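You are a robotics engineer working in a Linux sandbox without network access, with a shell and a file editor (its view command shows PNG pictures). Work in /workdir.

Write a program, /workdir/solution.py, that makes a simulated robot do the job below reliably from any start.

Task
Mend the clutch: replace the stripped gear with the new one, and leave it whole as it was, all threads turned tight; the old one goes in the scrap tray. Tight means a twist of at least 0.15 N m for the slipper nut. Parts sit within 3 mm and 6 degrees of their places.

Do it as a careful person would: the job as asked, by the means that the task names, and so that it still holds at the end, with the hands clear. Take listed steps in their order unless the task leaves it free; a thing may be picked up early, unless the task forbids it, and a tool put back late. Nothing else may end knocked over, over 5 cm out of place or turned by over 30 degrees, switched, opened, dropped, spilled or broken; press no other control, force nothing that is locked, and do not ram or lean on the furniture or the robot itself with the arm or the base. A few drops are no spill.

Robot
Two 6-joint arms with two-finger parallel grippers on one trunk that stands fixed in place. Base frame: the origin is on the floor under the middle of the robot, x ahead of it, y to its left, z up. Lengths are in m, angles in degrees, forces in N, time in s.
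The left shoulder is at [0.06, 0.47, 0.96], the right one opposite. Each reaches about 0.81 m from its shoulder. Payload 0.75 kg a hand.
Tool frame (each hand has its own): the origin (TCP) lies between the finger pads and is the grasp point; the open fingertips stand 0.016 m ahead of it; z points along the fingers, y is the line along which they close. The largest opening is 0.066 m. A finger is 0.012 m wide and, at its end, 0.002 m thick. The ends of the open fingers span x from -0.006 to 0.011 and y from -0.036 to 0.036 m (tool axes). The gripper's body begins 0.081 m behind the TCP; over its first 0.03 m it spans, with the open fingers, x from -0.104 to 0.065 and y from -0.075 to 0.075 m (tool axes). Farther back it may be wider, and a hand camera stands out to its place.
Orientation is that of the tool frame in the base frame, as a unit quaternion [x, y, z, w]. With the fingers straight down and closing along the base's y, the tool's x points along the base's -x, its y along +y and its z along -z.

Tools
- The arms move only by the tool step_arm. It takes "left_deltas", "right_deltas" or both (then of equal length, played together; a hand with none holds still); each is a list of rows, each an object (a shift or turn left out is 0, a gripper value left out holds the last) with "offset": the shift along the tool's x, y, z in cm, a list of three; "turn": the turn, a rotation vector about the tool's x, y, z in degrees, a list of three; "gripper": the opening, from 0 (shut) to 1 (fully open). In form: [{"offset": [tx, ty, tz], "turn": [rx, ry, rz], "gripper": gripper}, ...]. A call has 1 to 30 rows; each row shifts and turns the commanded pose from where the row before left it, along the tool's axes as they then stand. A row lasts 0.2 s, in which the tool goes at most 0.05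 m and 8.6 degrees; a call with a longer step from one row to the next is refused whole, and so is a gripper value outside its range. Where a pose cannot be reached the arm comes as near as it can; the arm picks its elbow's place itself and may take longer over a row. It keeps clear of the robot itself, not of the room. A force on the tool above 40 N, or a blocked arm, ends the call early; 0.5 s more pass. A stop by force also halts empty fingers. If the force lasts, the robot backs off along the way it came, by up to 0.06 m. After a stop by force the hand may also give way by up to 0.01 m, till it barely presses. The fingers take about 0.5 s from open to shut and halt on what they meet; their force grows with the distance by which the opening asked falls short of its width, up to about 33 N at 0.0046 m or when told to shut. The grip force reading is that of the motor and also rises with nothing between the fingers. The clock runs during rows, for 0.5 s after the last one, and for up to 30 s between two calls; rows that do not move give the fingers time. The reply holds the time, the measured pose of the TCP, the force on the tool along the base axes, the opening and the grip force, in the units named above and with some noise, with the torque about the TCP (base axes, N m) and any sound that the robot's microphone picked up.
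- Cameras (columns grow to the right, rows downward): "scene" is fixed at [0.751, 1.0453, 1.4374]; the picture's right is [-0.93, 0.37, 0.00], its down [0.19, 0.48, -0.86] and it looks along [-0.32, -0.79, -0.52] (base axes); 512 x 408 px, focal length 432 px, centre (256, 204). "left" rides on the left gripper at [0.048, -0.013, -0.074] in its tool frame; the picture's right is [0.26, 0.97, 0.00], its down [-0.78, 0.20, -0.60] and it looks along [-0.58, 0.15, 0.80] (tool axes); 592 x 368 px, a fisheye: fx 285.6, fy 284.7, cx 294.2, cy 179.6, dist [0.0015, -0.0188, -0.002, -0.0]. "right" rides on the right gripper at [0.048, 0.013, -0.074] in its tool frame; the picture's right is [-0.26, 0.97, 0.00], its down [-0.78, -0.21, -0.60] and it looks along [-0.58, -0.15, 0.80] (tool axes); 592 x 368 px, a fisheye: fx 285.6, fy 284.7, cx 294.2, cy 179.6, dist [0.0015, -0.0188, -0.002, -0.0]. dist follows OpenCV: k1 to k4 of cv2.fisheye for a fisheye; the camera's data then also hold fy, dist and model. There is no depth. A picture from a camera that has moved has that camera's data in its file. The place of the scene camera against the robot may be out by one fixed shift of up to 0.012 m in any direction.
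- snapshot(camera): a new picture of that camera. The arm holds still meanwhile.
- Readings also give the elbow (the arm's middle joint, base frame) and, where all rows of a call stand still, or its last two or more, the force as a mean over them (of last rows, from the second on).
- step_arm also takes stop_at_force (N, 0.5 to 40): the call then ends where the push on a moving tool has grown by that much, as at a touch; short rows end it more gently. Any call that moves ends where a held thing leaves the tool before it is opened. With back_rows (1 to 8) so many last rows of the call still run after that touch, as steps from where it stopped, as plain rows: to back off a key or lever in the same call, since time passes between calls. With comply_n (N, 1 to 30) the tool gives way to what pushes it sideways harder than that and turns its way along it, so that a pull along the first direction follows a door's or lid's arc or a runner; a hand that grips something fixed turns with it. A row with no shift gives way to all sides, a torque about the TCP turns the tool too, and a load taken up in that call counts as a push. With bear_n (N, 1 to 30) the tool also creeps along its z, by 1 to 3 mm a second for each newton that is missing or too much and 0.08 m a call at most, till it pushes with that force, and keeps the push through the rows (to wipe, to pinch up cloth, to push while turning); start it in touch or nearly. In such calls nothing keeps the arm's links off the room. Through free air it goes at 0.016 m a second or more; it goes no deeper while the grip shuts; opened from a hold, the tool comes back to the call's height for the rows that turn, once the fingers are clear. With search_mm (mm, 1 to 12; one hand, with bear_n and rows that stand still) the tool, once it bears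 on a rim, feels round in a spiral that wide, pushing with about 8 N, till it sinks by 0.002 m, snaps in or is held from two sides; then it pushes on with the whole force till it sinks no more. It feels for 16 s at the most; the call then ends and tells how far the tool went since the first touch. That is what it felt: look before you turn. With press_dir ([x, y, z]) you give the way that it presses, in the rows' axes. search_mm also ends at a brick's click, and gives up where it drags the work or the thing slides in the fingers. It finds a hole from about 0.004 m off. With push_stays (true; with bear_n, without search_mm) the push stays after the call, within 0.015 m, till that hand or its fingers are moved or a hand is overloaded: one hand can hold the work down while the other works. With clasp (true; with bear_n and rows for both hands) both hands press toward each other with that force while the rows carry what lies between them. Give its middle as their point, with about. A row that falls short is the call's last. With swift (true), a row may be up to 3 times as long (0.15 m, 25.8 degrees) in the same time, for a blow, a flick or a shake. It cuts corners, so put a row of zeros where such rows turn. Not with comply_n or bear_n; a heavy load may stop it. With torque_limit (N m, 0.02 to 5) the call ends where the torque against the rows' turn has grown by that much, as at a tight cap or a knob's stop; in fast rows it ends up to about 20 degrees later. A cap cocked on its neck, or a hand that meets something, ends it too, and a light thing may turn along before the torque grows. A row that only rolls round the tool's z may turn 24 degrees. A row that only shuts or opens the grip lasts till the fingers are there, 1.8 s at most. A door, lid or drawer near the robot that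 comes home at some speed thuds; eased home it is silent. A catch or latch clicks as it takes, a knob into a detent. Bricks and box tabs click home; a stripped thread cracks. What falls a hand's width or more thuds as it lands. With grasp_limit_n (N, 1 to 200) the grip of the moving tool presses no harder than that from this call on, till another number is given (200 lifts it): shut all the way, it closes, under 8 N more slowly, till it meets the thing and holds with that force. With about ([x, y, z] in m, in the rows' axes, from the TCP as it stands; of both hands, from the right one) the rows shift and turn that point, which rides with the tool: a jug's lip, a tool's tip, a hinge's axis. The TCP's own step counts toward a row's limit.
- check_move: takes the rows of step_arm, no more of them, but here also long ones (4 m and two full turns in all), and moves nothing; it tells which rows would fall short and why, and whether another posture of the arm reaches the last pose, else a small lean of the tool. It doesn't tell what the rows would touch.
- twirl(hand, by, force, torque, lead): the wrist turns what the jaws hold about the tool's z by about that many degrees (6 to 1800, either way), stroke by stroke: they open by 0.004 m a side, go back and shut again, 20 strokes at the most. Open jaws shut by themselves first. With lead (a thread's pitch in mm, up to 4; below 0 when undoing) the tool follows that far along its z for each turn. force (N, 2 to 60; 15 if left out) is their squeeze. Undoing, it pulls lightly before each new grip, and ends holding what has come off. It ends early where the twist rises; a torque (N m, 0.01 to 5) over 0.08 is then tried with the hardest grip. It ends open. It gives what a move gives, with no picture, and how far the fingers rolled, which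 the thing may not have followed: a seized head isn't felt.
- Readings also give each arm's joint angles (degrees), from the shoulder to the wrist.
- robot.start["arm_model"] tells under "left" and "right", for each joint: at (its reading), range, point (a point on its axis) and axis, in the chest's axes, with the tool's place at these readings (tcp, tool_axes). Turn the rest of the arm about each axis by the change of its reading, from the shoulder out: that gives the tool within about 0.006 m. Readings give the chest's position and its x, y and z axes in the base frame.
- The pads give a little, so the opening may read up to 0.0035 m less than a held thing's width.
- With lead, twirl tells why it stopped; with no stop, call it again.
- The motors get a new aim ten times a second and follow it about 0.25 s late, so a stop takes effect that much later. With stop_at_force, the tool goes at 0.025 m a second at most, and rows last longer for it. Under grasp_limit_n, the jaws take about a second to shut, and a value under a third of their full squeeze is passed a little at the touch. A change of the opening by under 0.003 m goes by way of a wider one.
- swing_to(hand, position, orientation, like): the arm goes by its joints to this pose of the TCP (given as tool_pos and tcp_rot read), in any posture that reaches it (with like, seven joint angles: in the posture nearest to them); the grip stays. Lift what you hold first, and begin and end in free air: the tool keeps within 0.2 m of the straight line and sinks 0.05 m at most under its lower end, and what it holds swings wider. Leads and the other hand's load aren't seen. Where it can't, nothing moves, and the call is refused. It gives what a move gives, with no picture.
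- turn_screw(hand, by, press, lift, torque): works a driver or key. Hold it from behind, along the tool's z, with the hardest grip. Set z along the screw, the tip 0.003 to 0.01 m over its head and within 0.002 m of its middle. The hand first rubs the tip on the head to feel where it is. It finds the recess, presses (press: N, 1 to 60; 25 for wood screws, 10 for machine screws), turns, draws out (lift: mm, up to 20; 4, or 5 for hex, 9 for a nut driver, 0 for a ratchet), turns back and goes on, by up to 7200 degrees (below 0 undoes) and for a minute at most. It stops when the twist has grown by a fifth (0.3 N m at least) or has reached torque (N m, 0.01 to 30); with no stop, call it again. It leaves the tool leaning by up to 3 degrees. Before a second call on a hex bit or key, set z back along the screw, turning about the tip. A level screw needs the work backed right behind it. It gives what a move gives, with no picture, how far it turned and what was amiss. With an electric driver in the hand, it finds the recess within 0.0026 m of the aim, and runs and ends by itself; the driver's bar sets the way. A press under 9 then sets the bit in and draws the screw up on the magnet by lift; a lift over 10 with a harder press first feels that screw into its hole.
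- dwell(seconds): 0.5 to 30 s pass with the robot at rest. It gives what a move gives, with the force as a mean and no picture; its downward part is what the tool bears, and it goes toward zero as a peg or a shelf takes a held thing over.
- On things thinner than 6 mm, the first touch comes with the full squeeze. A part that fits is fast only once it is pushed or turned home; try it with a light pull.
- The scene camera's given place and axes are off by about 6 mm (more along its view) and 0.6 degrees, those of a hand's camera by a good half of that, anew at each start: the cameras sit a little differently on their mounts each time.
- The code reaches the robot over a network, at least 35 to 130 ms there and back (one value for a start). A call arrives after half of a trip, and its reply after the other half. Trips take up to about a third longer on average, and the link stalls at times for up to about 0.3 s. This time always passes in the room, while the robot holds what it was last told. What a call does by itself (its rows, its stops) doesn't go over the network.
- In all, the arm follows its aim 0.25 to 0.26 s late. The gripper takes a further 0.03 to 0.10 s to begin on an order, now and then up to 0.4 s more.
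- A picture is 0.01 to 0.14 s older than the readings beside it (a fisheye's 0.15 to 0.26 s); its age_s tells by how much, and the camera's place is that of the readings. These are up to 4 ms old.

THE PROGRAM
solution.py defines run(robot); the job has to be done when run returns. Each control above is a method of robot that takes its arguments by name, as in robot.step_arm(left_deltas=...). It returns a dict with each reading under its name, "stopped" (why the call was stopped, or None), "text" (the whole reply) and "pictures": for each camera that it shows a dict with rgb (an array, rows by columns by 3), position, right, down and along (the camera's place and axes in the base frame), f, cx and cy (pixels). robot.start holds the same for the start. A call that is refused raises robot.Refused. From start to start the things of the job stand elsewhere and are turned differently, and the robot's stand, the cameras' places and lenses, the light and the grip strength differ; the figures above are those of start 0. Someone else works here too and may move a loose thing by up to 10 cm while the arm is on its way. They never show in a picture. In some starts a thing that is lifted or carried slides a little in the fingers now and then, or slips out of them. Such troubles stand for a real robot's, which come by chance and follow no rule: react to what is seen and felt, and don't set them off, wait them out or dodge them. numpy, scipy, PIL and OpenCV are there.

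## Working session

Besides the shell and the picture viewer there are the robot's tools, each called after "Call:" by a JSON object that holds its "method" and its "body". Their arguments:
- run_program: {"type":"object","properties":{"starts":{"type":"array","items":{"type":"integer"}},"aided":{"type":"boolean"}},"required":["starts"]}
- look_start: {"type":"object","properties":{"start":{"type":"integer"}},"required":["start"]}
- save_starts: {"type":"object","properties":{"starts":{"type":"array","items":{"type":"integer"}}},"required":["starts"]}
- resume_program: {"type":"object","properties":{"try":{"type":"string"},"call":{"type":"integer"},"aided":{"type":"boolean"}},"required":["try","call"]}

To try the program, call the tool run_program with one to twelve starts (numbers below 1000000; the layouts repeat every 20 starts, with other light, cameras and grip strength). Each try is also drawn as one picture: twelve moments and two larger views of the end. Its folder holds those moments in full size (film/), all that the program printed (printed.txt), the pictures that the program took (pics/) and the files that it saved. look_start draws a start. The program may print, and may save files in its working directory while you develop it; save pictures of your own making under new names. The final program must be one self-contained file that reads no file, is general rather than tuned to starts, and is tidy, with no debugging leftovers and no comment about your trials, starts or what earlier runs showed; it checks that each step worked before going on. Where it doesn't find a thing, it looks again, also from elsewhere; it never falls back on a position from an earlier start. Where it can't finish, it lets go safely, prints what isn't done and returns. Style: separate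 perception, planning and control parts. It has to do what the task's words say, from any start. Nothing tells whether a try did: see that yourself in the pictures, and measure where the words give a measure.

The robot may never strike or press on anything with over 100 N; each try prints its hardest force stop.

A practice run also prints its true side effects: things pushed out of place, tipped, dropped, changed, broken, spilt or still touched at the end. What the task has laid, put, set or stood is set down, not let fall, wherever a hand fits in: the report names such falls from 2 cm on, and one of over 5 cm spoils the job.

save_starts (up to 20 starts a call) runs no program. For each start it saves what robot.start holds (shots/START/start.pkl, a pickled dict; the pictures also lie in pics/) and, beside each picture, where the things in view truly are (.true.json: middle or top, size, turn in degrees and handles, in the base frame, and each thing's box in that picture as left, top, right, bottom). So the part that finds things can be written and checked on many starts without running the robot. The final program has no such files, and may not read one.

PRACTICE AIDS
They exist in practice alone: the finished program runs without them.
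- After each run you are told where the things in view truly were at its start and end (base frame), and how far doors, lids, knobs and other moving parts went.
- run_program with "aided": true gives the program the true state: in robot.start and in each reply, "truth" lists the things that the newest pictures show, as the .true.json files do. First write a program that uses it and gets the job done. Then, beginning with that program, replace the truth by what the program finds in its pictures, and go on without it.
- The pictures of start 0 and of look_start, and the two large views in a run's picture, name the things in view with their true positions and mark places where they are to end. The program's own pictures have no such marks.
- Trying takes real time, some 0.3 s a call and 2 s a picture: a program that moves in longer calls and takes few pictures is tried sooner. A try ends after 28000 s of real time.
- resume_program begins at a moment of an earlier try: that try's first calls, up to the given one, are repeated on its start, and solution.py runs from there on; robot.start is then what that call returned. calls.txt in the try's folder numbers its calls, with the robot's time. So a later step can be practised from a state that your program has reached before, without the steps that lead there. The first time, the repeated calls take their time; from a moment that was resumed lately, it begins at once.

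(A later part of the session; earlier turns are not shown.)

```bash
cd /workdir && wc -l src/*.py && cat src/a_geometry.py src/b_model.py
```

```text
  212 src/a_geometry.py
   79 src/b_model.py
  457 src/c_perception.py
  274 src/d_planning.py
  170 src/e_control.py
  452 src/f_task.py
   88 src/z_dev.py
 1732 total
"""Replace the stripped gear of a slipper clutch.

The hand camera and the arm are calibrated against the gearbox; then the nut is
unscrewed, the stack is laid out on the bench, the gears are exchanged and the
stack is rebuilt and tightened.

Lengths are in mm and angles in degrees.  A pose is a 4x4 matrix.  The bench
frame is the robot's base frame with z counted from the bench top.
"""
from collections import namedtuple
from dataclasses import dataclass
from functools import partial
from itertools import cycle, islice

import cv2
import numpy as np
from scipy.optimize import least_squares
from scipy.spatial.transform import Rotation


class Mishap(Exception):
    """A step did not work out; the message tells what was seen or felt."""


# ======================================================================
# Geometry
# ======================================================================


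def twist(values):
    """Pose from a shift (first three values) and a rotation vector."""
    pose = np.eye(4)
    pose[:3, :3] = cv2.Rodrigues(np.radians(np.asarray(values[3:], float)))[0]
    pose[:3, 3] = values[:3]
    return pose


def untwist(pose):
    turned = Rotation.from_matrix(pose[:3, :3]).as_rotvec(degrees=True)
    return np.concatenate([pose[:3, 3], turned])


def shift(x=0.0, y=0.0, z=0.0):
    return twist((x, y, z, 0, 0, 0))


def turn(x=0.0, y=0.0, z=0.0):
    return twist((0, 0, 0, x, y, z))


def frame(origin, axes):
    """Pose from an origin and three roughly orthonormal axes."""
    pose = shift(*origin)
    pose[:3, :3] = Rotation.from_matrix(np.transpose(axes)).as_matrix()
    return pose


def inverse(pose):
    return np.linalg.inv(pose)


def carry(pose, points):
    return np.asarray(points, float) @ pose[:3, :3].T + pose[:3, 3]


def length(vectors):
    return np.linalg.norm(vectors, axis=-1)


def unit(vectors):
    return vectors / np.maximum(length(vectors), 1e-9)[..., None]


def bearing(vector):
    return np.degrees(np.arctan2(vector[1], vector[0]))


def wrapped(angle):
    return (angle + 180) % 360 - 180


def tilt(pose):
    """Angle between a pose's z and the vertical."""
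    return np.degrees(np.arccos(np.clip(pose[2, 2], -1, 1)))


def heading(pose):
    return bearing(pose[:, 0])


def attitude(pose):
    return shift(*-pose[:3, 3]) @ pose


def levelled(pose):
    """The pose stood upright on the bench."""
    return shift(*pose[:2, 3]) @ turn(z=heading(pose))


def downward(yaw=0.0, lean=0.0):
    """Tool pointing down, its camera facing `yaw` and its tips leaning that way."""
    return turn(z=yaw) @ turn(y=180 - lean)


def circle(radius, height=0.0, count=24):
    angle = np.linspace(0, 2 * np.pi, count, endpoint=False)
    return np.stack([radius * np.cos(angle), radius * np.sin(angle), np.full(count, height)], -1)


def line(first, last, count):
    return np.linspace(np.asarray(first, float), np.asarray(last, float), count)


def grid(half, step, height=0.0):
    """Square grid of points in a level plane, indexed [y, x]."""
    ticks = np.arange(-round(half / step), round(half / step) + 1) * step
    x, y = np.meshgrid(ticks, ticks)
    return np.stack([x, y, np.full(x.shape, float(height))], -1)


class Linkage:
    """Kinematics of one arm, with the corrections that calibration finds."""

    def __init__(self, start, side):
        model = start["arm_model"][side]
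        chest = frame(1000 * np.asarray(start["chest position"]), start["chest axes"])
        self.side = side
        self.used = length(np.asarray(model["axis"], float)) > 0.5
        self.home = np.asarray(model["at"], float)[self.used]
        self.limits = np.asarray(model["range"], float)[self.used]
        self.pivots = carry(chest, 1000 * np.asarray(model["point"])[self.used])
        self.axes = unit(np.asarray(model["axis"], float)[self.used]) @ chest[:3, :3].T
        self.home_tool = chest @ frame(1000 * np.asarray(model["tcp"]), model["tool_axes"])
        picture = start["pictures"][side]
        eye = frame(1000 * np.asarray(picture["position"]),
                    [picture["right"], picture["down"], picture["along"]])
        self.given_mount = inverse(self.chain(self.read(start))[0]) @ eye
        self.mount = self.given_mount
        self.offsets = np.zeros(6)
        self.base = shift(z=-USUAL_BENCH_HEIGHT)
        self.calibrated = False

    def correct(self, offsets, mount, displacement):
        self.offsets, self.mount, self.base = offsets, mount, displacement @ self.base
        self.calibrated = True

    def chain(self, joints):
        """Uncorrected tool pose in the base frame, and its Jacobian."""
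        pose, pivots, axes = np.eye(4), [], []
        for pivot, axis, angle in zip(self.pivots, self.axes, joints - self.home):
            pivots.append(carry(pose, pivot))
            axes.append(pose[:3, :3] @ axis)
            link = turn(*(axis * angle))
            link[:3, 3] = pivot - link[:3, :3] @ pivot
            pose = pose @ link
        pose = pose @ self.home_tool
        sweep = np.radians(np.cross(axes, pose[:3, 3] - pivots))
        return pose, np.hstack([sweep, axes]).T

    @staticmethod
    def gap(goal, pose):
        return np.concatenate([goal[:3, 3] - pose[:3, 3], untwist(goal @ inverse(pose))[3:]])

    def told(self, reply):
        """Tool pose as the robot reports it."""
        axes = Rotation.from_quat(reply[self.side + "_tcp_rot"]).as_matrix().T
        return frame(1000 * np.asarray(reply[self.side + "_tool_pos"]), axes)

    def read(self, reply):
        """Joint readings, sharpened by the more finely rounded tool pose."""
        joints = np.asarray(reply[self.side + "_joint angles"], float)[self.used]
        pose, jacobian = self.chain(joints)
        gap = self.gap(self.told(reply), pose)
        return joints + np.linalg.solve(jacobian.T @ jacobian + np.eye(6), jacobian.T @ gap)

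    def tool(self, joints):
        """True tool pose in the bench frame."""
        return self.base @ self.chain(joints + self.offsets)[0]

    def solve(self, goal, joints):
        """Joints, near the given ones, that bring the uncorrected chain to a pose."""
        for _ in range(60):
            pose, jacobian = self.chain(joints)
            gap = self.gap(goal, pose)
            if np.abs(gap).max() < 0.005:
                return wrapped(joints)
            step = np.linalg.solve(jacobian.T @ jacobian + 1e-3 * np.eye(6), jacobian.T @ gap)
            joints = joints + step * min(1.0, 20 / np.abs(step).max())
        raise Mishap(f"a pose is beyond the {self.side} arm's reach")

    def joints_for(self, tool, near):
        """Joint readings at which the tool truly has the given pose."""
        return self.solve(inverse(self.base) @ tool, near + self.offsets) - self.offsets

    def outward(self, points):
        """Level vectors from the shoulder to points."""
        return points[..., :2] - carry(self.base, self.pivots[1])[:2]

    def stretch(self, tool, moves=0.0):
        """The share of the arm's full length that a tool pose takes, when shifted by each of the moves."""
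        wrist = carry(tool, (0, 0, -length(self.home_tool[:3, 3] - self.pivots[4]))) + moves
        full = length(self.pivots[2] - self.pivots[1]) + length(self.pivots[4] - self.pivots[2])
        return length(wrist - carry(self.base, self.pivots[1])) / full

    def drawn_in(self, tool):
        """The pose itself or, if that is too far away, one nearer to the shoulder."""
        inward = shift(*(-3 * unit(self.outward(tool[:3, 3]))))
        for _ in range(200):
            if self.stretch(tool) < 0.98:
                break
            tool = inward @ tool
        return tool


# ======================================================================
# What the things look like
# ======================================================================

USUAL_BENCH_HEIGHT = 850.0      # where the search begins; the true height is measured


@dataclass(frozen=True)
class Part:
    """A round part of the clutch; its frame lies in the middle of its underside."""
    name: str
    colour: str
    discs: tuple        # (radius, bottom, top) of each cylinder, from below
    bore: float         # radius
    seat: float         # height of the underside when the clutch is whole
    teeth: float = 0.0  # how far teeth or knurls stand out of the mean radius
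    topples: tuple = (90,)  # tilts at which it may come to rest after a fall

    @property
    def radius(self):
        return self.discs[0][0]

    @property
    def height(self):
        return self.discs[-1][2]

    @property
    def width(self):
        return 2 * self.radius

    @property
    def grip_height(self):
        """Parts are held low, so that the shaft's tip steers them without tilting them."""
        return 0.25 * self.discs[0][2]

    def rims(self, margin=0.0):
        return np.vstack([circle(radius + margin, z) for radius, *ends in self.discs for z in ends])

    def stance(self, pose):
        """The same attitude, but with the origin on the ground that the part would rest on, below its middle."""
        middle = carry(pose, (0, 0, self.discs[0][2] / 2))
        return shift(*middle[:2], carry(pose, self.rims())[:, 2].min()) @ attitude(pose)

    def pose(self, stance):
        return shift(*(stance - self.stance(stance))[:3, 3]) @ stance


OLD_GEAR = Part("stripped gear", "tan", ((26.3, 0, 8),), 3.2, 61.0, 0.9, (17,))
NEW_GEAR = Part("new gear", "white", ((26.3, 0, 8),), 3.2, 61.0, 0.9, (17,))
PLATE = Part("pressure plate", "blue", ((17.6, 0, 3), (8.0, 3, 12)), 3.3, 69.0, 0.0, (25, 137, 180))
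SPRING = Part("spring", "red", ((7.0, 0, 14),), 4.5, 81.0)
RETAINER = Part("spring retainer", "black", ((8.6, 0, 8),), 4.0, 95.0)
NUT = Part("slipper nut", "brass", ((12.3, 0, 10),), 3.2, 103.0, 0.5)
CLAMPING_PARTS = (PLATE, SPRING, RETAINER, NUT)

TRAY_HALF, TRAY_RIM, TRAY_FLOOR = 50.0, 20.0, 4.0
TRAY_CORNERS = carry(turn(z=45), circle(TRAY_HALF * np.sqrt(2), TRAY_RIM, 4))

# Gearbox frame: origin on the bench under the shaft, x toward the pinion.
SHAFT_TOP, SHAFT_RADIUS = 113.0, 3.0
BASE_CORNERS = np.array([(-42, -62, 12), (62, -62, 12), (62, 62, 12), (-42, 62, 12)], float)
SCREWS = np.array([(-30, -50, 15.3), (50, -50, 15.3), (50, 50, 15.3), (-30, 50, 15.3),
                   (-14, 36, 49.3), (0, 36, 49.3), (35, -12.5, 52.2), (35, 12.5, 52.2)])
MOTOR_PLATE = (circle(17, 50) + (35, 0, 0))[np.arange(-7, 8)]
HOUSING = np.vstack([line((-24, 28, z), (10, 28, z), 6) for z in (30, 46)])
GEARBOX_DISCS = np.array([      # x, y, z and radius of level discs that fill its bulk
    (0, 0, 47, 22), (18, 0, 49, 22), (32, 0, 49, 23), (35, 0, 30, 16), (35, 0, 69, 10),
    (35, 0, 61, 10), (-6, 22, 46, 24), (-6, 22, 28, 24), (0, 0, 28, 20), (0, 0, 61, 18)], float)

# Tool frame, with y counted outward from a finger's inner face.
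WIDEST = 66.0
FINGERTIP = np.array([3.0, 0.0, 16.0])
FINGER_OUTLINE = np.array([(13.15, 13.3, -10), (7.95, 2.25, 15.8), (7.95, 0, 15.8),
                           (-1.75, 0, 16), (-14.65, 3.5, -20)])
FINGER_ROOT = np.array([(19, 27, -40), (24, 38, -62), (-27, 7, -55), (-34, 30, -75), (0, 30, -75)], float)
HAND_BODY = np.vstack([line((x, -half, z), (x, half, z), half // 8 + 1) for x, half, z in (
    (68, 30, -74), (50, 30, -70), (35, 75, -81), (0, 75, -81), (-35, 75, -81), (-75, 30, -100), (-115, 30, -100))])
```

View /tmp/m.png

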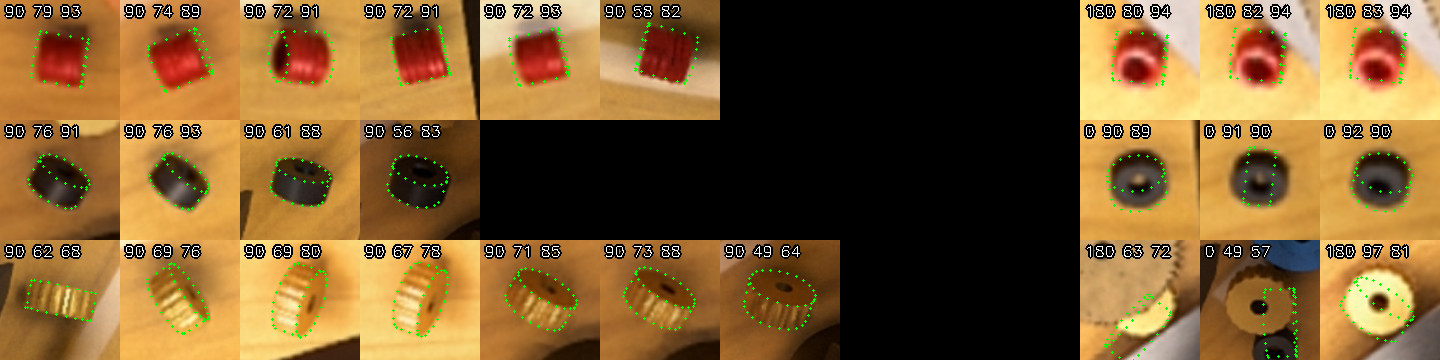

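```bash
cd /workdir && cat src/c_perception.py
```

```text
# ======================================================================
# Perception
# ======================================================================

Marks = namedtuple("Marks", "points pixels normals noise")
Marks.__doc__ = "Model points, each seen on a line through a pixel, with that line's normal."
Fit = namedtuple("Fit", "view pose doubt support")
Fit.__doc__ = "A pose fitted in a view, its covariance and the share of marks that bear it out."

SURE = 0.68                                     # support from which a fit is believed
UNCALIBRATED_SPREAD = (30, 30, 25, 5, 5, 15)
STANDING_SPREAD = (10, 10, 0.7, 0.1, 0.1, 10)
TRACKING_SPREAD = (1, 1, 0.5, 0.1, 0.1, 2)
LYING_SPREAD = (5, 5, 0.1, 0.1, 0.1, 0.1)


def joined(groups):
    return Marks(*(np.concatenate(column) for column in zip(*groups)))


def ramp(values, low, high):
    return np.clip((values - low) / (high - low), 0, 1)


class View:
    """A picture of a hand camera, with the arm's posture when it was taken."""

    def __init__(self, picture, linkage, joints, opening):
        self.rgb = np.asarray(picture["rgb"], np.float32)
        self.grey = self.rgb.mean(axis=2)
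        self.hsv = cv2.split(cv2.cvtColor(cv2.blur(self.rgb, (3, 3)), cv2.COLOR_RGB2HSV))
        self.colours = {}
        self.slopes = np.gradient(16 * np.sqrt(cv2.GaussianBlur(self.rgb, (0, 0), 0.7) + 8), axis=(1, 0))
        self.focal = np.array([picture["f"], picture["fy"]])
        self.centre = np.array([picture["cx"], picture["cy"]])
        self.lens = np.append(np.asarray(picture["dist"], float)[::-1], 1.0)
        self.linkage, self.joints, self.opening = linkage, joints, opening
        self.held = None    # the fit of the part in the fingers
        self.place()

    def place(self):
        """Work out where the camera stood, by the arm's present calibration."""
        self.tool = self.linkage.tool(self.joints)
        self.eye = self.tool @ self.linkage.mount
        self.open = np.zeros(self.grey.shape, np.float32)
        cv2.circle(self.open, np.int32(self.centre), int(self.focal[0]), 1.0, -1)
        self.open = cv2.erode(self.open, np.ones((5, 5)), borderValue=0)
        for side in (-1, 1):
            self.hide(carry(self.tool, self.finger(np.vstack([FINGER_OUTLINE, FINGER_ROOT]), side)))

    def hide(self, corners):
        """Leave out what lies behind a convex body."""
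        chords = line(corners[:, None], corners[None], 6).reshape(-1, 3)
        hull = cv2.convexHull(np.int32(np.round(self.project(chords))))
        cv2.fillConvexPoly(self.open, hull, 0.0)
        cv2.polylines(self.open, [hull], True, 0.0, 4)

    def finger(self, points, side):
        return (points + (0, self.opening / 2, 0)) * (1, side, 1)

    def project(self, points):
        rays = (np.asarray(points, float) - self.eye[:3, 3]) @ self.eye[:3, :3]
        across = np.maximum(length(rays[..., :2]), 1e-9)
        angle = np.minimum(np.arctan2(across, rays[..., 2]), 1.5)
        scale = angle * np.polyval(self.lens, angle ** 2) / across
        return rays[..., :2] * scale[..., None] * self.focal + self.centre

    @staticmethod
    def pick(image, pixels, method=cv2.INTER_LINEAR):
        """Values of an image at any array of pixels."""
        flat = np.float32(pixels).reshape(-1, 2)
        rows = np.resize(flat, (len(flat) // 512 + 1, 512, 2))
        values = cv2.remap(image, rows, None, method).reshape(-1, *image.shape[2:])
        return values[:len(flat)].reshape(pixels.shape[:-1] + image.shape[2:])

    def at(self, image, points):
        return self.pick(image, self.project(points))

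    def sees(self, points, pose=np.eye(4), discs=()):
        """Which points of a frame are in the picture, behind no finger and none of its level discs."""
        seen = self.at(self.open, carry(pose, points)) > 0.5
        sight = carry(inverse(pose), self.eye[:3, 3]) - points
        for x, y, z, radius in discs:
            share = (z - points[..., 2]) / sight[..., 2]
            crossing = points[..., :2] + sight[..., :2] * share[..., None]
            seen &= (share < 0.002) | (length(crossing - (x, y)) > radius)
        return seen

    def likeness(self, colour):
        """How well each pixel matches a named colour, from 0 to 1."""
        hue, tint, light = self.hsv

        def near(middle, width):
            return ramp(np.abs(wrapped(hue - middle)), width + 6, width)

        rules = {
            "wood": lambda: near(44, 13) * ramp(tint + np.maximum(light - 210, 0) / 300, 0.47, 0.57) * ramp(light, 70, 100),
            "grey": lambda: ramp(tint, 0.42, 0.3),
            "orange": lambda: near(22, 8) * ramp(tint, 0.3, 0.45) * ramp(light, 90, 130),
            "red": lambda: near(0, 12) * ramp(tint, 0.35, 0.5) * ramp(light, 30, 50),
            "blue": lambda: near(212, 25) * ramp(tint, 0.15, 0.3),
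            "white": lambda: ramp(tint, 0.42, 0.32) * ramp(light, 100, 140),
            "black": lambda: ramp(light * (0.6 + tint), 125, 90),
            "tan": lambda: near(34, 14) * ramp(tint, 0.66, 0.56) * ramp(tint, 0.12, 0.22) * ramp(light, 55, 80),
            "brass": lambda: np.maximum(near(42, 18) * ramp(tint, 0.15, 0.3) * ramp(light, 50, 80),
                                        ramp(self.rgb[..., :2].min(axis=2), 230, 240)),
        }
        if colour not in self.colours:
            self.colours[colour] = np.float32(rules[colour]())
        return self.colours[colour]


def part_discs(part, pose, margin=0.0):
    """The end faces of a part's cylinders as (x, y, z, radius)."""
    return [(*carry(pose, (0, 0, z)), radius + margin) for radius, *ends in part.discs for z in ends]


def seek_edges(view, image, pose, points, tangents, reach, least, noise):
    """Find, across each model edge, where the image falls most steeply going outward.

    Tangents run anticlockwise as the camera sees them.  In a colour image any change counts.
    """
    pixels = view.project(carry(pose, points))
    along = unit(view.project(carry(pose, points + 0.1 * unit(tangents))) - pixels)
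    normals = along[:, ::-1] * (-1, 1)
    steps = np.arange(-reach - 1, reach + 1.1, 0.5)
    probes = pixels[:, None] + normals[:, None] * steps[:, None]
    profile = sum(view.pick(image, probes + aside * along[:, None], cv2.INTER_CUBIC)
                  for aside in (-1, 0, 1)) / 3
    fall = profile[:, :-2] - profile[:, 2:]
    fall = length(fall) if fall.ndim == 3 else fall
    rows, best = np.arange(len(points)), 1 + fall[:, 1:-1].argmax(axis=1)
    before, peak, after = (fall[rows, best + k] for k in (-1, 0, 1))
    found = (peak > least) & (peak >= np.maximum(before, after))
    offset = steps[best + 1] + 0.25 * (after - before) / np.maximum(2 * peak - before - after, 1e-6)
    pixels = pixels + normals * offset[:, None]
    return Marks(points[found], pixels[found], normals[found], np.full(found.sum(), noise))


def seek_screws(view, pose, screws, reach):
    """Find the dark sockets of bright screw heads, within `reach` mm of where they belong."""
    groups = [Marks(np.zeros((0, 3)), np.zeros((0, 2)), np.zeros((0, 2)), np.zeros(0))]
    for screw in screws:
        spots = screw + grid(reach, 0.125)
        socket = view.pick(view.grey, view.project(carry(pose, spots)), cv2.INTER_CUBIC)
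        head = view.at(view.grey, carry(pose, spots[:, :, None] + circle(1.9, count=12)))
        score = cv2.GaussianBlur(np.sort(head)[..., :8].mean(axis=2) - socket, (0, 0), 2.5)
        best = np.unravel_index(score.argmax(), score.shape)
        if score[best] > 3 and 0 < min(best) and max(best) < len(score) - 1:
            pixel = view.project(carry(pose, spots[best]))
            noise = 0.2 + 2.0 / score[best]
            groups.append(Marks(np.array([screw] * 2), np.array([pixel] * 2), np.eye(2), np.full(2, noise)))
    return joined(groups)


def misses(view, pose, marks):
    return np.sum((view.project(carry(pose, marks.points)) - marks.pixels) * marks.normals, axis=1)


def fit_pose(view, marks, pose, expected, spread):
    """Robustly fit a pose to marks; `spread` tells how far it may lie from the expected one."""
    pull = np.diag(1.0 / np.asarray(spread, float))
    for leniency in (8, 4, 2, 2, 2):
        miss = misses(view, pose, marks)
        slopes = np.stack([misses(view, pose @ twist(0.01 * axis), marks) - miss for axis in np.eye(6)], 1)
        weights = 1 / np.hypot(marks.noise, miss / leniency)
        system = np.vstack([100 * slopes * weights[:, None], pull])
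        errors = np.concatenate([miss * weights, pull @ untwist(inverse(expected) @ pose)])
        pose = pose @ twist(np.linalg.lstsq(system, -errors, rcond=None)[0])
    return pose, np.linalg.inv(system.T @ system)


def hits(view, pose, marks):
    return np.sum(np.abs(misses(view, pose, marks)) < 1.0)


def polygon_edges(corners, count, closed=True):
    """Points and tangents along the sides of a polygon, short of its corners."""
    sides = list(zip(corners, np.roll(corners, -1, axis=0)))[:None if closed else -1]
    points = np.vstack([line(first, last, count + 2)[1:-1] for first, last in sides])
    return points, np.repeat([last - first for first, last in sides], count, axis=0)


def peaks(score, count, apart):
    """Indices of the highest maxima of a map that lie `apart` cells from each other."""
    score = np.array(score, np.float32)
    for _ in range(count):
        row, column = np.unravel_index(score.argmax(), score.shape)
        yield row, column
        cv2.circle(score, (int(column), int(row)), int(apart), -1e9, -1)


def fit_fingers(view):
    """Fit the tool frame to the outline of the two dark fingers."""
    outlines = [polygon_edges(view.finger(FINGER_OUTLINE, side)[::side], 12, closed=False) for side in (-1, 1)]
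    points, tangents = (np.vstack(column) for column in zip(*outlines))
    points, tangents = points[length(tangents) > 5], tangents[length(tangents) > 5]
    points, tangents = carry(shift(*-view.linkage.given_mount[:3, 3]), points), tangents
    expected = pose = view.tool @ shift(*view.linkage.given_mount[:3, 3])
    dark = ramp(view.grey, 75, 35)
    for image, reach, least in ((dark, 24, 0.2), (dark, 12, 0.2), (dark, 5, 0.2), (-view.grey, 2.5, 15)):
        marks = seek_edges(view, image, pose, points, tangents, reach, least, 0.5)
        pose, doubt = fit_pose(view, marks, pose, expected, (8, 8, 8, 1, 1, 1))
    view.debug = (marks, pose)
    return Fit(view, pose, doubt, hits(view, pose, marks) / len(points))


def fit_gearbox(view, expected, spread, stack, hiding=(), reaches=(6, 3), screws_needed=2):
    """Refine the gearbox's pose from its base outline, its screws and the parts on its shaft."""
    pose = expected
    points, tangents = polygon_edges(BASE_CORNERS, 20)
    paleness = view.rgb[..., 2] / (view.rgb[..., 0] + 20)
    discs = [*GEARBOX_DISCS, *hiding]
    for part in stack:
        discs += part_discs(part, shift(z=part.seat), 1.0)
    for reach in (*reaches, None):
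        seen = view.sees(points, pose, discs)
        if reach:
            groups = [seek_edges(view, paleness, pose, points[seen], tangents[seen], reach, 0.04, 1.0)]
        else:
            groups = [seek_edges(view, view.rgb, pose, points[seen], tangents[seen], 1.5, 8, 0.7),
                      seek_screws(view, pose, SCREWS[view.sees(SCREWS, pose, discs)], 2.0)]
        if PLATE in stack:
            rim = circle(PLATE.radius, PLATE.seat + PLATE.discs[0][2])
            rim = rim[view.sees(rim, pose, discs)]
            blue = view.rgb[..., 2] - view.rgb[..., 0]
            groups.append(seek_edges(view, blue, pose, rim, np.cross((0, 0, 1), rim), reach or 2, 10, 1.5))
        if NUT in stack and not reach:
            bore = circle(NUT.bore, SHAFT_TOP, 12)
            bore = bore[view.sees(bore, pose)]
            groups.append(seek_edges(view, -view.grey, pose, bore, np.cross((0, 0, 1), bore), 2.5, 8, 0.5))
        pose, doubt = fit_pose(view, joined(groups), pose, expected, spread)
    view.debug = (joined(groups), pose, groups)
    enough = hits(view, pose, groups[1]) >= 2 * screws_needed
    return Fit(view, pose, doubt, enough * hits(view, pose, groups[0]) / max(seen.sum(), 20))


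def find_rectangles(view, colour, half, height, step):
    """The best places for a coloured rectangle on the wood, each with a score of at most 1."""
    spots = grid(440, step, height) + (*view.eye[:2, 3], 0)
    seen = np.float32(view.sees(spots) & (length(spots[..., :2] - view.eye[:2, 3]) < 440))
    within = (view.at(view.likeness(colour), spots) - 0.5) * seen
    around = (view.at(view.likeness("wood"), spots) * seen - 2 * within - 0.5 * seen) / 3
    yaws, scores = np.arange(0, 180, 6), []
    for yaw in yaws:
        outside = (np.abs(carry(turn(z=-yaw), grid(100, step))[..., :2]) - half).max(axis=2)
        inner, outer = np.float32(np.abs(outside + 8) < 8), np.float32(np.abs(outside - 8) < 8)
        scores.append(cv2.filter2D(within, -1, inner / inner.sum()) + cv2.filter2D(around, -1, outer / outer.sum()))
    best, turned = np.max(scores, axis=0), yaws[np.argmax(scores, axis=0)]
    return [(shift(*spots[cell]) @ turn(z=turned[cell]), best[cell]) for cell in peaks(best, 5, 70 / step)]


def find_tray(view):
    """Pose of the red scrap tray, if the picture shows enough of its outline."""
    pose = guess = levelled(find_rectangles(view, "red", TRAY_HALF, TRAY_RIM / 2, 4.0)[0][0])
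    rim, tangents = polygon_edges(TRAY_CORNERS, 12)
    redness = view.rgb[..., 0] / (view.rgb[..., 1] + 10)
    for image, reach in ((view.likeness("red"), 14), (view.likeness("red"), 6), (np.minimum(redness, 2.5), 3)):
        facing = np.cross(tangents, carry(inverse(pose), view.eye[:3, 3]) - rim)[:, 2:] < 0
        points = np.where(facing, rim * (0.95, 0.95, 0), rim)
        seen = view.sees(points, pose)
        marks = seek_edges(view, image, pose, points[seen], tangents[seen], reach, 0.15, 1.0)
        pose, doubt = fit_pose(view, marks, pose, guess, (15, 15, 0.1, 0.1, 0.1, 10))
    support = np.sum(np.abs(misses(view, pose, marks)) < 2.0) / max(seen.sum(), 18)
    return pose if support > SURE and np.trace(doubt[:2, :2]) < 1 else None


def find_gearbox(view, stack, spread, like=None):
    """Search a picture for the gearbox by its outline and colours, near the pose `like`; a pose or None."""
    middle, half = BASE_CORNERS.mean(axis=0), np.ptp(BASE_CORNERS, axis=0)[:2] / 2
    border = polygon_edges(BASE_CORNERS, 10)[0]
    tests = [("grey", 0.88 * border + 0.12 * middle, 0.0), ("wood", 1.4 * border - 0.4 * middle, 0.0),
             ("black", HOUSING, 0.1), ("orange", MOTOR_PLATE, 0.4)]
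    tests += [(part.colour, circle(0.8 * part.radius, part.seat + part.discs[0][2]), 0.0)
              for part in (NEW_GEAR, PLATE) if part in stack]
    best, best_score = None, 0.48 if like is None else 0.3
    for rectangle, _ in find_rectangles(view, "grey", half, middle[2], 4.0):
        for yaw in range(0, 360, 90):
            guess = rectangle @ turn(z=yaw) @ shift(*-middle)
            if like is not None and (np.abs(untwist(inverse(like) @ guess)) > [130] * 3 + [45] * 3).any():
                continue
            fit = fit_gearbox(view, guess, spread, stack, reaches=(12, 6, 3), screws_needed=0)
            shares = [least + (1 - least) * view.at(view.likeness(colour), carry(fit.pose, points)).mean()
                      for colour, points, least in tests]
            score = fit.support * np.prod(shares) ** (1 / len(shares))
            if fit.support > 0.65 and tilt(fit.pose) < 10 and score > best_score:
                best, best_score = fit.pose, score
    return best


def part_outline(view, part, pose):
    """Points and tangents of the edges that a part shows to the camera: its rims, and its bore."""
    eye = carry(inverse(pose), view.eye[:3, 3])
    aside = unit(np.cross((0, 0, 1), eye))
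    points, tangents = [], []
    for radius, bottom, top in part.discs:
        for z, in_sight in ((bottom, eye[2] < bottom), (top, eye[2] > top)):
            rim = circle(radius, z, 20 + 2 * int(radius))
            rim = rim[in_sight | (rim[:, :2] @ eye[:2] > radius ** 2)]
            points.append(rim)
            tangents.append(np.cross((0, 0, 1), rim))
        for side in (-radius * aside, radius * aside):
            points.append(line(side + (0, 0, bottom), side + (0, 0, top), 2 + (top - bottom) // 2)[1:-1])
            tangents.append(np.tile((0, 0, 1), (len(points[-1]), 1)))
    bore = circle(part.bore, part.height if eye[2] > part.height / 2 else 0, 20)
    edges = [(np.vstack(points), np.vstack(tangents)), (bore, np.cross((0, 0, 1), bore))]
    discs = part_discs(part, np.eye(4), -0.3)
    return [(points[seen], tangents[seen]) for points, tangents in edges
            for seen in [view.sees(points, pose, discs)]]


def part_surface(view, part, pose):
    """Points on those faces of a part that look toward the camera."""
    eye = carry(inverse(pose), view.eye[:3, 3])
    edge_on = abs(unit(eye)[2]) < 0.4
    points = []
    for radius, bottom, top in part.discs:
        wall = np.vstack([circle(radius - 1, z) for z in np.linspace(bottom, top, 5 if edge_on else 3)[1:-1]])
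        points.append(wall[wall[:, :2] @ eye[:2] > 0.5 * radius * length(eye[:2])])
        points += [circle(part.bore + share * (radius - part.bore), top if eye[2] > top else bottom, 12)
                   for share in (0.4, 0.7) if not edge_on]
    points = np.vstack(points)
    return points[view.sees(points, pose)]


def part_evidence(view, part, pose, moves):
    """Colour, rim and bore evidence, each from 0 to 1, for a part shifted by each of the moves."""
    surface = carry(pose, part_surface(view, part, pose))
    scores = [view.at(view.likeness(part.colour), surface + moves[:, None]).sum(axis=1) / max(len(surface), 15)]
    for (points, tangents), usual in zip(part_outline(view, part, pose), (25, 15)):
        along = unit(view.project(carry(pose, points + 0.1 * unit(tangents))) - view.project(carry(pose, points)))
        pixels = view.project(carry(pose, points) + moves[:, None])
        du, dv = (view.pick(slope, pixels) for slope in view.slopes)
        across = length(dv * along[:, :1] - du * along[:, 1:])
        scores.append((across ** 2 / (across ** 2 + 6.0 ** 2)).sum(axis=1) / max(len(points), usual))
    return np.stack(scores, axis=1)


def fit_part(view, part, expected, spread, slack):
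    """Fit a part that lies within `slack` mm, as the camera sees it, of where it is expected."""
    moves = grid(slack, 0.5).reshape(-1, 3)
    pose = shift(*moves[part_evidence(view, part, expected, moves).sum(axis=1).argmax()]) @ expected
    scale = view.focal[0] / length(view.eye[:3, 3] - pose[:3, 3])
    for _ in range(3):
        rims, bore = part_outline(view, part, pose)
        rough = part.teeth * scale
        marks = joined([seek_edges(view, view.rgb, pose, *rims, 2 + round(rough), 5, 0.8 + rough),
                        seek_edges(view, view.rgb, pose, *bore, 2, 5, 0.6)])
        pose, doubt = fit_pose(view, marks, pose, expected, spread)
    evidence = part_evidence(view, part, pose, np.zeros((1, 3)))[0]
    view.debug = (marks, pose, evidence)
    return Fit(view, pose, doubt, np.prod(evidence) ** (1 / 3))


def clutter(view, part):
    """What must not lie all round a part: anything dark, or more of its colour where that is not the bench's."""
    colours = ["black"] + [part.colour] * (part.colour in ("red", "blue"))
    return np.max([view.likeness(colour) for colour in colours], axis=0)


def stands_alone(view, part, pose):
    """The share of the ground round a part that is free of clutter."""
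    middle = carry(pose, (0, 0, part.height / 2))
    ring = np.vstack([circle(part.radius + gap, -part.height / 2) + middle for gap in (5, 9)])
    ring = ring[view.sees(ring, discs=part_discs(part, pose, 3.0))]
    return np.sum(1 - view.at(clutter(view, part), ring)) / max(len(ring), 28)


def part_candidates(view, part, around, radius, hiding):
    """Places within a radius where the picture has a patch of the part's size and colour."""
    step = 1.5
    spots = grid(radius + 40, step, 0.75 * part.discs[0][2]) + (*around, 0)
    seen = np.float32(view.sees(spots, discs=hiding))
    distance = length(grid(part.radius + 12, step))

    def mean_within(values, inner, outer):
        ring = np.float32((distance >= inner) & (distance <= outer))
        return cv2.filter2D(values, -1, ring / ring.sum())

    score = mean_within(view.at(view.likeness(part.colour), spots) * seen, part.bore, part.radius)
    if part.colour in ("brass", "tan"):
        grey = view.at(view.grey, spots)
        face, hole = mean_within(grey, part.bore + 1, 8), mean_within(grey, 0, part.bore - 1)
        score *= (face - hole) / (face + 20)
    score *= 1 - np.minimum(2 * mean_within(view.at(clutter(view, part), spots) * seen, part.radius + 6, part.radius + 12), 1)
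    score *= (mean_within(seen, 0, part.radius + 3) > 0.75) * (length(spots[..., :2] - around) < radius)
    return [spots[cell][:2] for cell in peaks(score, 3, (part.radius + 10) / step) if score[cell] > 0.06]


def fit_toppled(view, part, spot):
    """Fit a part that lies near a spot, but not on its face."""
    moves, best = grid(8, 1.0).reshape(-1, 3), Fit(view, None, None, 0.0)
    for tip in part.topples:
        for yaw in range(0, 360, 12):
            pose = part.pose(shift(*spot) @ turn(z=yaw) @ turn(y=tip))
            weights = np.array([1, 2, abs(unit(view.eye[:3, 3] - spot) @ pose[:3, 2])])
            support = np.prod(part_evidence(view, part, pose, moves) ** (weights / weights.sum()), axis=1)
            if support.max() > best.support:
                best = Fit(view, shift(*moves[support.argmax()]) @ pose, None, support.max())
    return best


def find_part(view, part, around, radius, floor, hiding, fallen):
    """Stances, the likeliest first, of a part within a radius of a point; `floor` gives the height there."""
    fits = []
    for spot in part_candidates(view, part, around, radius, hiding):
        spot = np.append(spot, floor(spot))
        fit = fit_part(view, part, shift(*spot), LYING_SPREAD, 5 + spot[2] / 2)
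        if fallen and fit.support < 0.88:
            toppled = fit_toppled(view, part, spot)
            fit = toppled if toppled.support > max(fit.support, SURE) + 0.05 else fit
        if fit.support > SURE and stands_alone(view, part, fit.pose) > 0.75:
            fits.append(fit)
    return [part.stance(fit.pose) for fit in sorted(fits, key=lambda fit: -fit.support)]


def fit_on_shaft(view, part, place, rise=0.2):
    """Fit a part whose underside is at a place on the shaft, give or take `rise`."""
    play = 0.1 + (part.bore - SHAFT_RADIUS) / 2
    return fit_part(view, part, shift(*place), (play, play, rise, 0.5, 0.5, 0.1), 1)


def fit_held(view, part, in_hand):
    """Fit the part in the fingers, which was taken at a pose in the tool frame."""
    return fit_part(view, part, view.tool @ in_hand, (2, 0.3, 0.3, 0.5, 1.0, 0.1), 3)


def calibrate(linkage, gearbox_fits, finger_fits):
    """Find the joint offsets and the camera mount with which all views of an arm agree.

    Also returns the gearbox's pose and, for each view of it, how far it disagrees.
    """
    floor = np.diag([0.1, 0.1, 0.1, 0.05, 0.05, 0.05]) ** 2

    def condensed(fit):
        return inverse(fit.pose) @ fit.view.eye, np.linalg.cholesky(np.linalg.inv(fit.doubt + floor)).T

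    boxes = [(fit.view.joints, *condensed(fit)) for fit in gearbox_fits]
    fingers = [condensed(fit) for fit in finger_fits]
    guess, given = gearbox_fits[0].pose, linkage.given_mount
    level = levelled(guess)
    spread = np.array([1, 1, 1, 4, 4, 4] + [4, 4, 4, 0.7, 0.7, 0.7] + [50, 50, 50, 0.7, 0.7, 20])

    def errors(values):
        mount, box = given @ twist(values[6:12]), level @ twist(values[12:])
        rows = [weight @ untwist(seen @ inverse(linkage.base @ linkage.chain(joints + values[:6])[0] @ mount) @ box)
                for joints, seen, weight in boxes]
        rows += [weight @ untwist(seen @ inverse(mount) @ shift(*given[:3, 3])) / np.sqrt(len(fingers))
                 for seen, weight in fingers]
        return np.concatenate(rows + [values / spread])

    result = least_squares(errors, np.zeros(18), method="lm")
    result = least_squares(errors, result.x, loss="soft_l1", f_scale=2.0, max_nfev=10)
    disagreement = length(result.fun[:6 * len(boxes)].reshape(-1, 6))
    return result.x[:6], given @ twist(result.x[6:12]), level @ twist(result.x[12:]), disagreement
```

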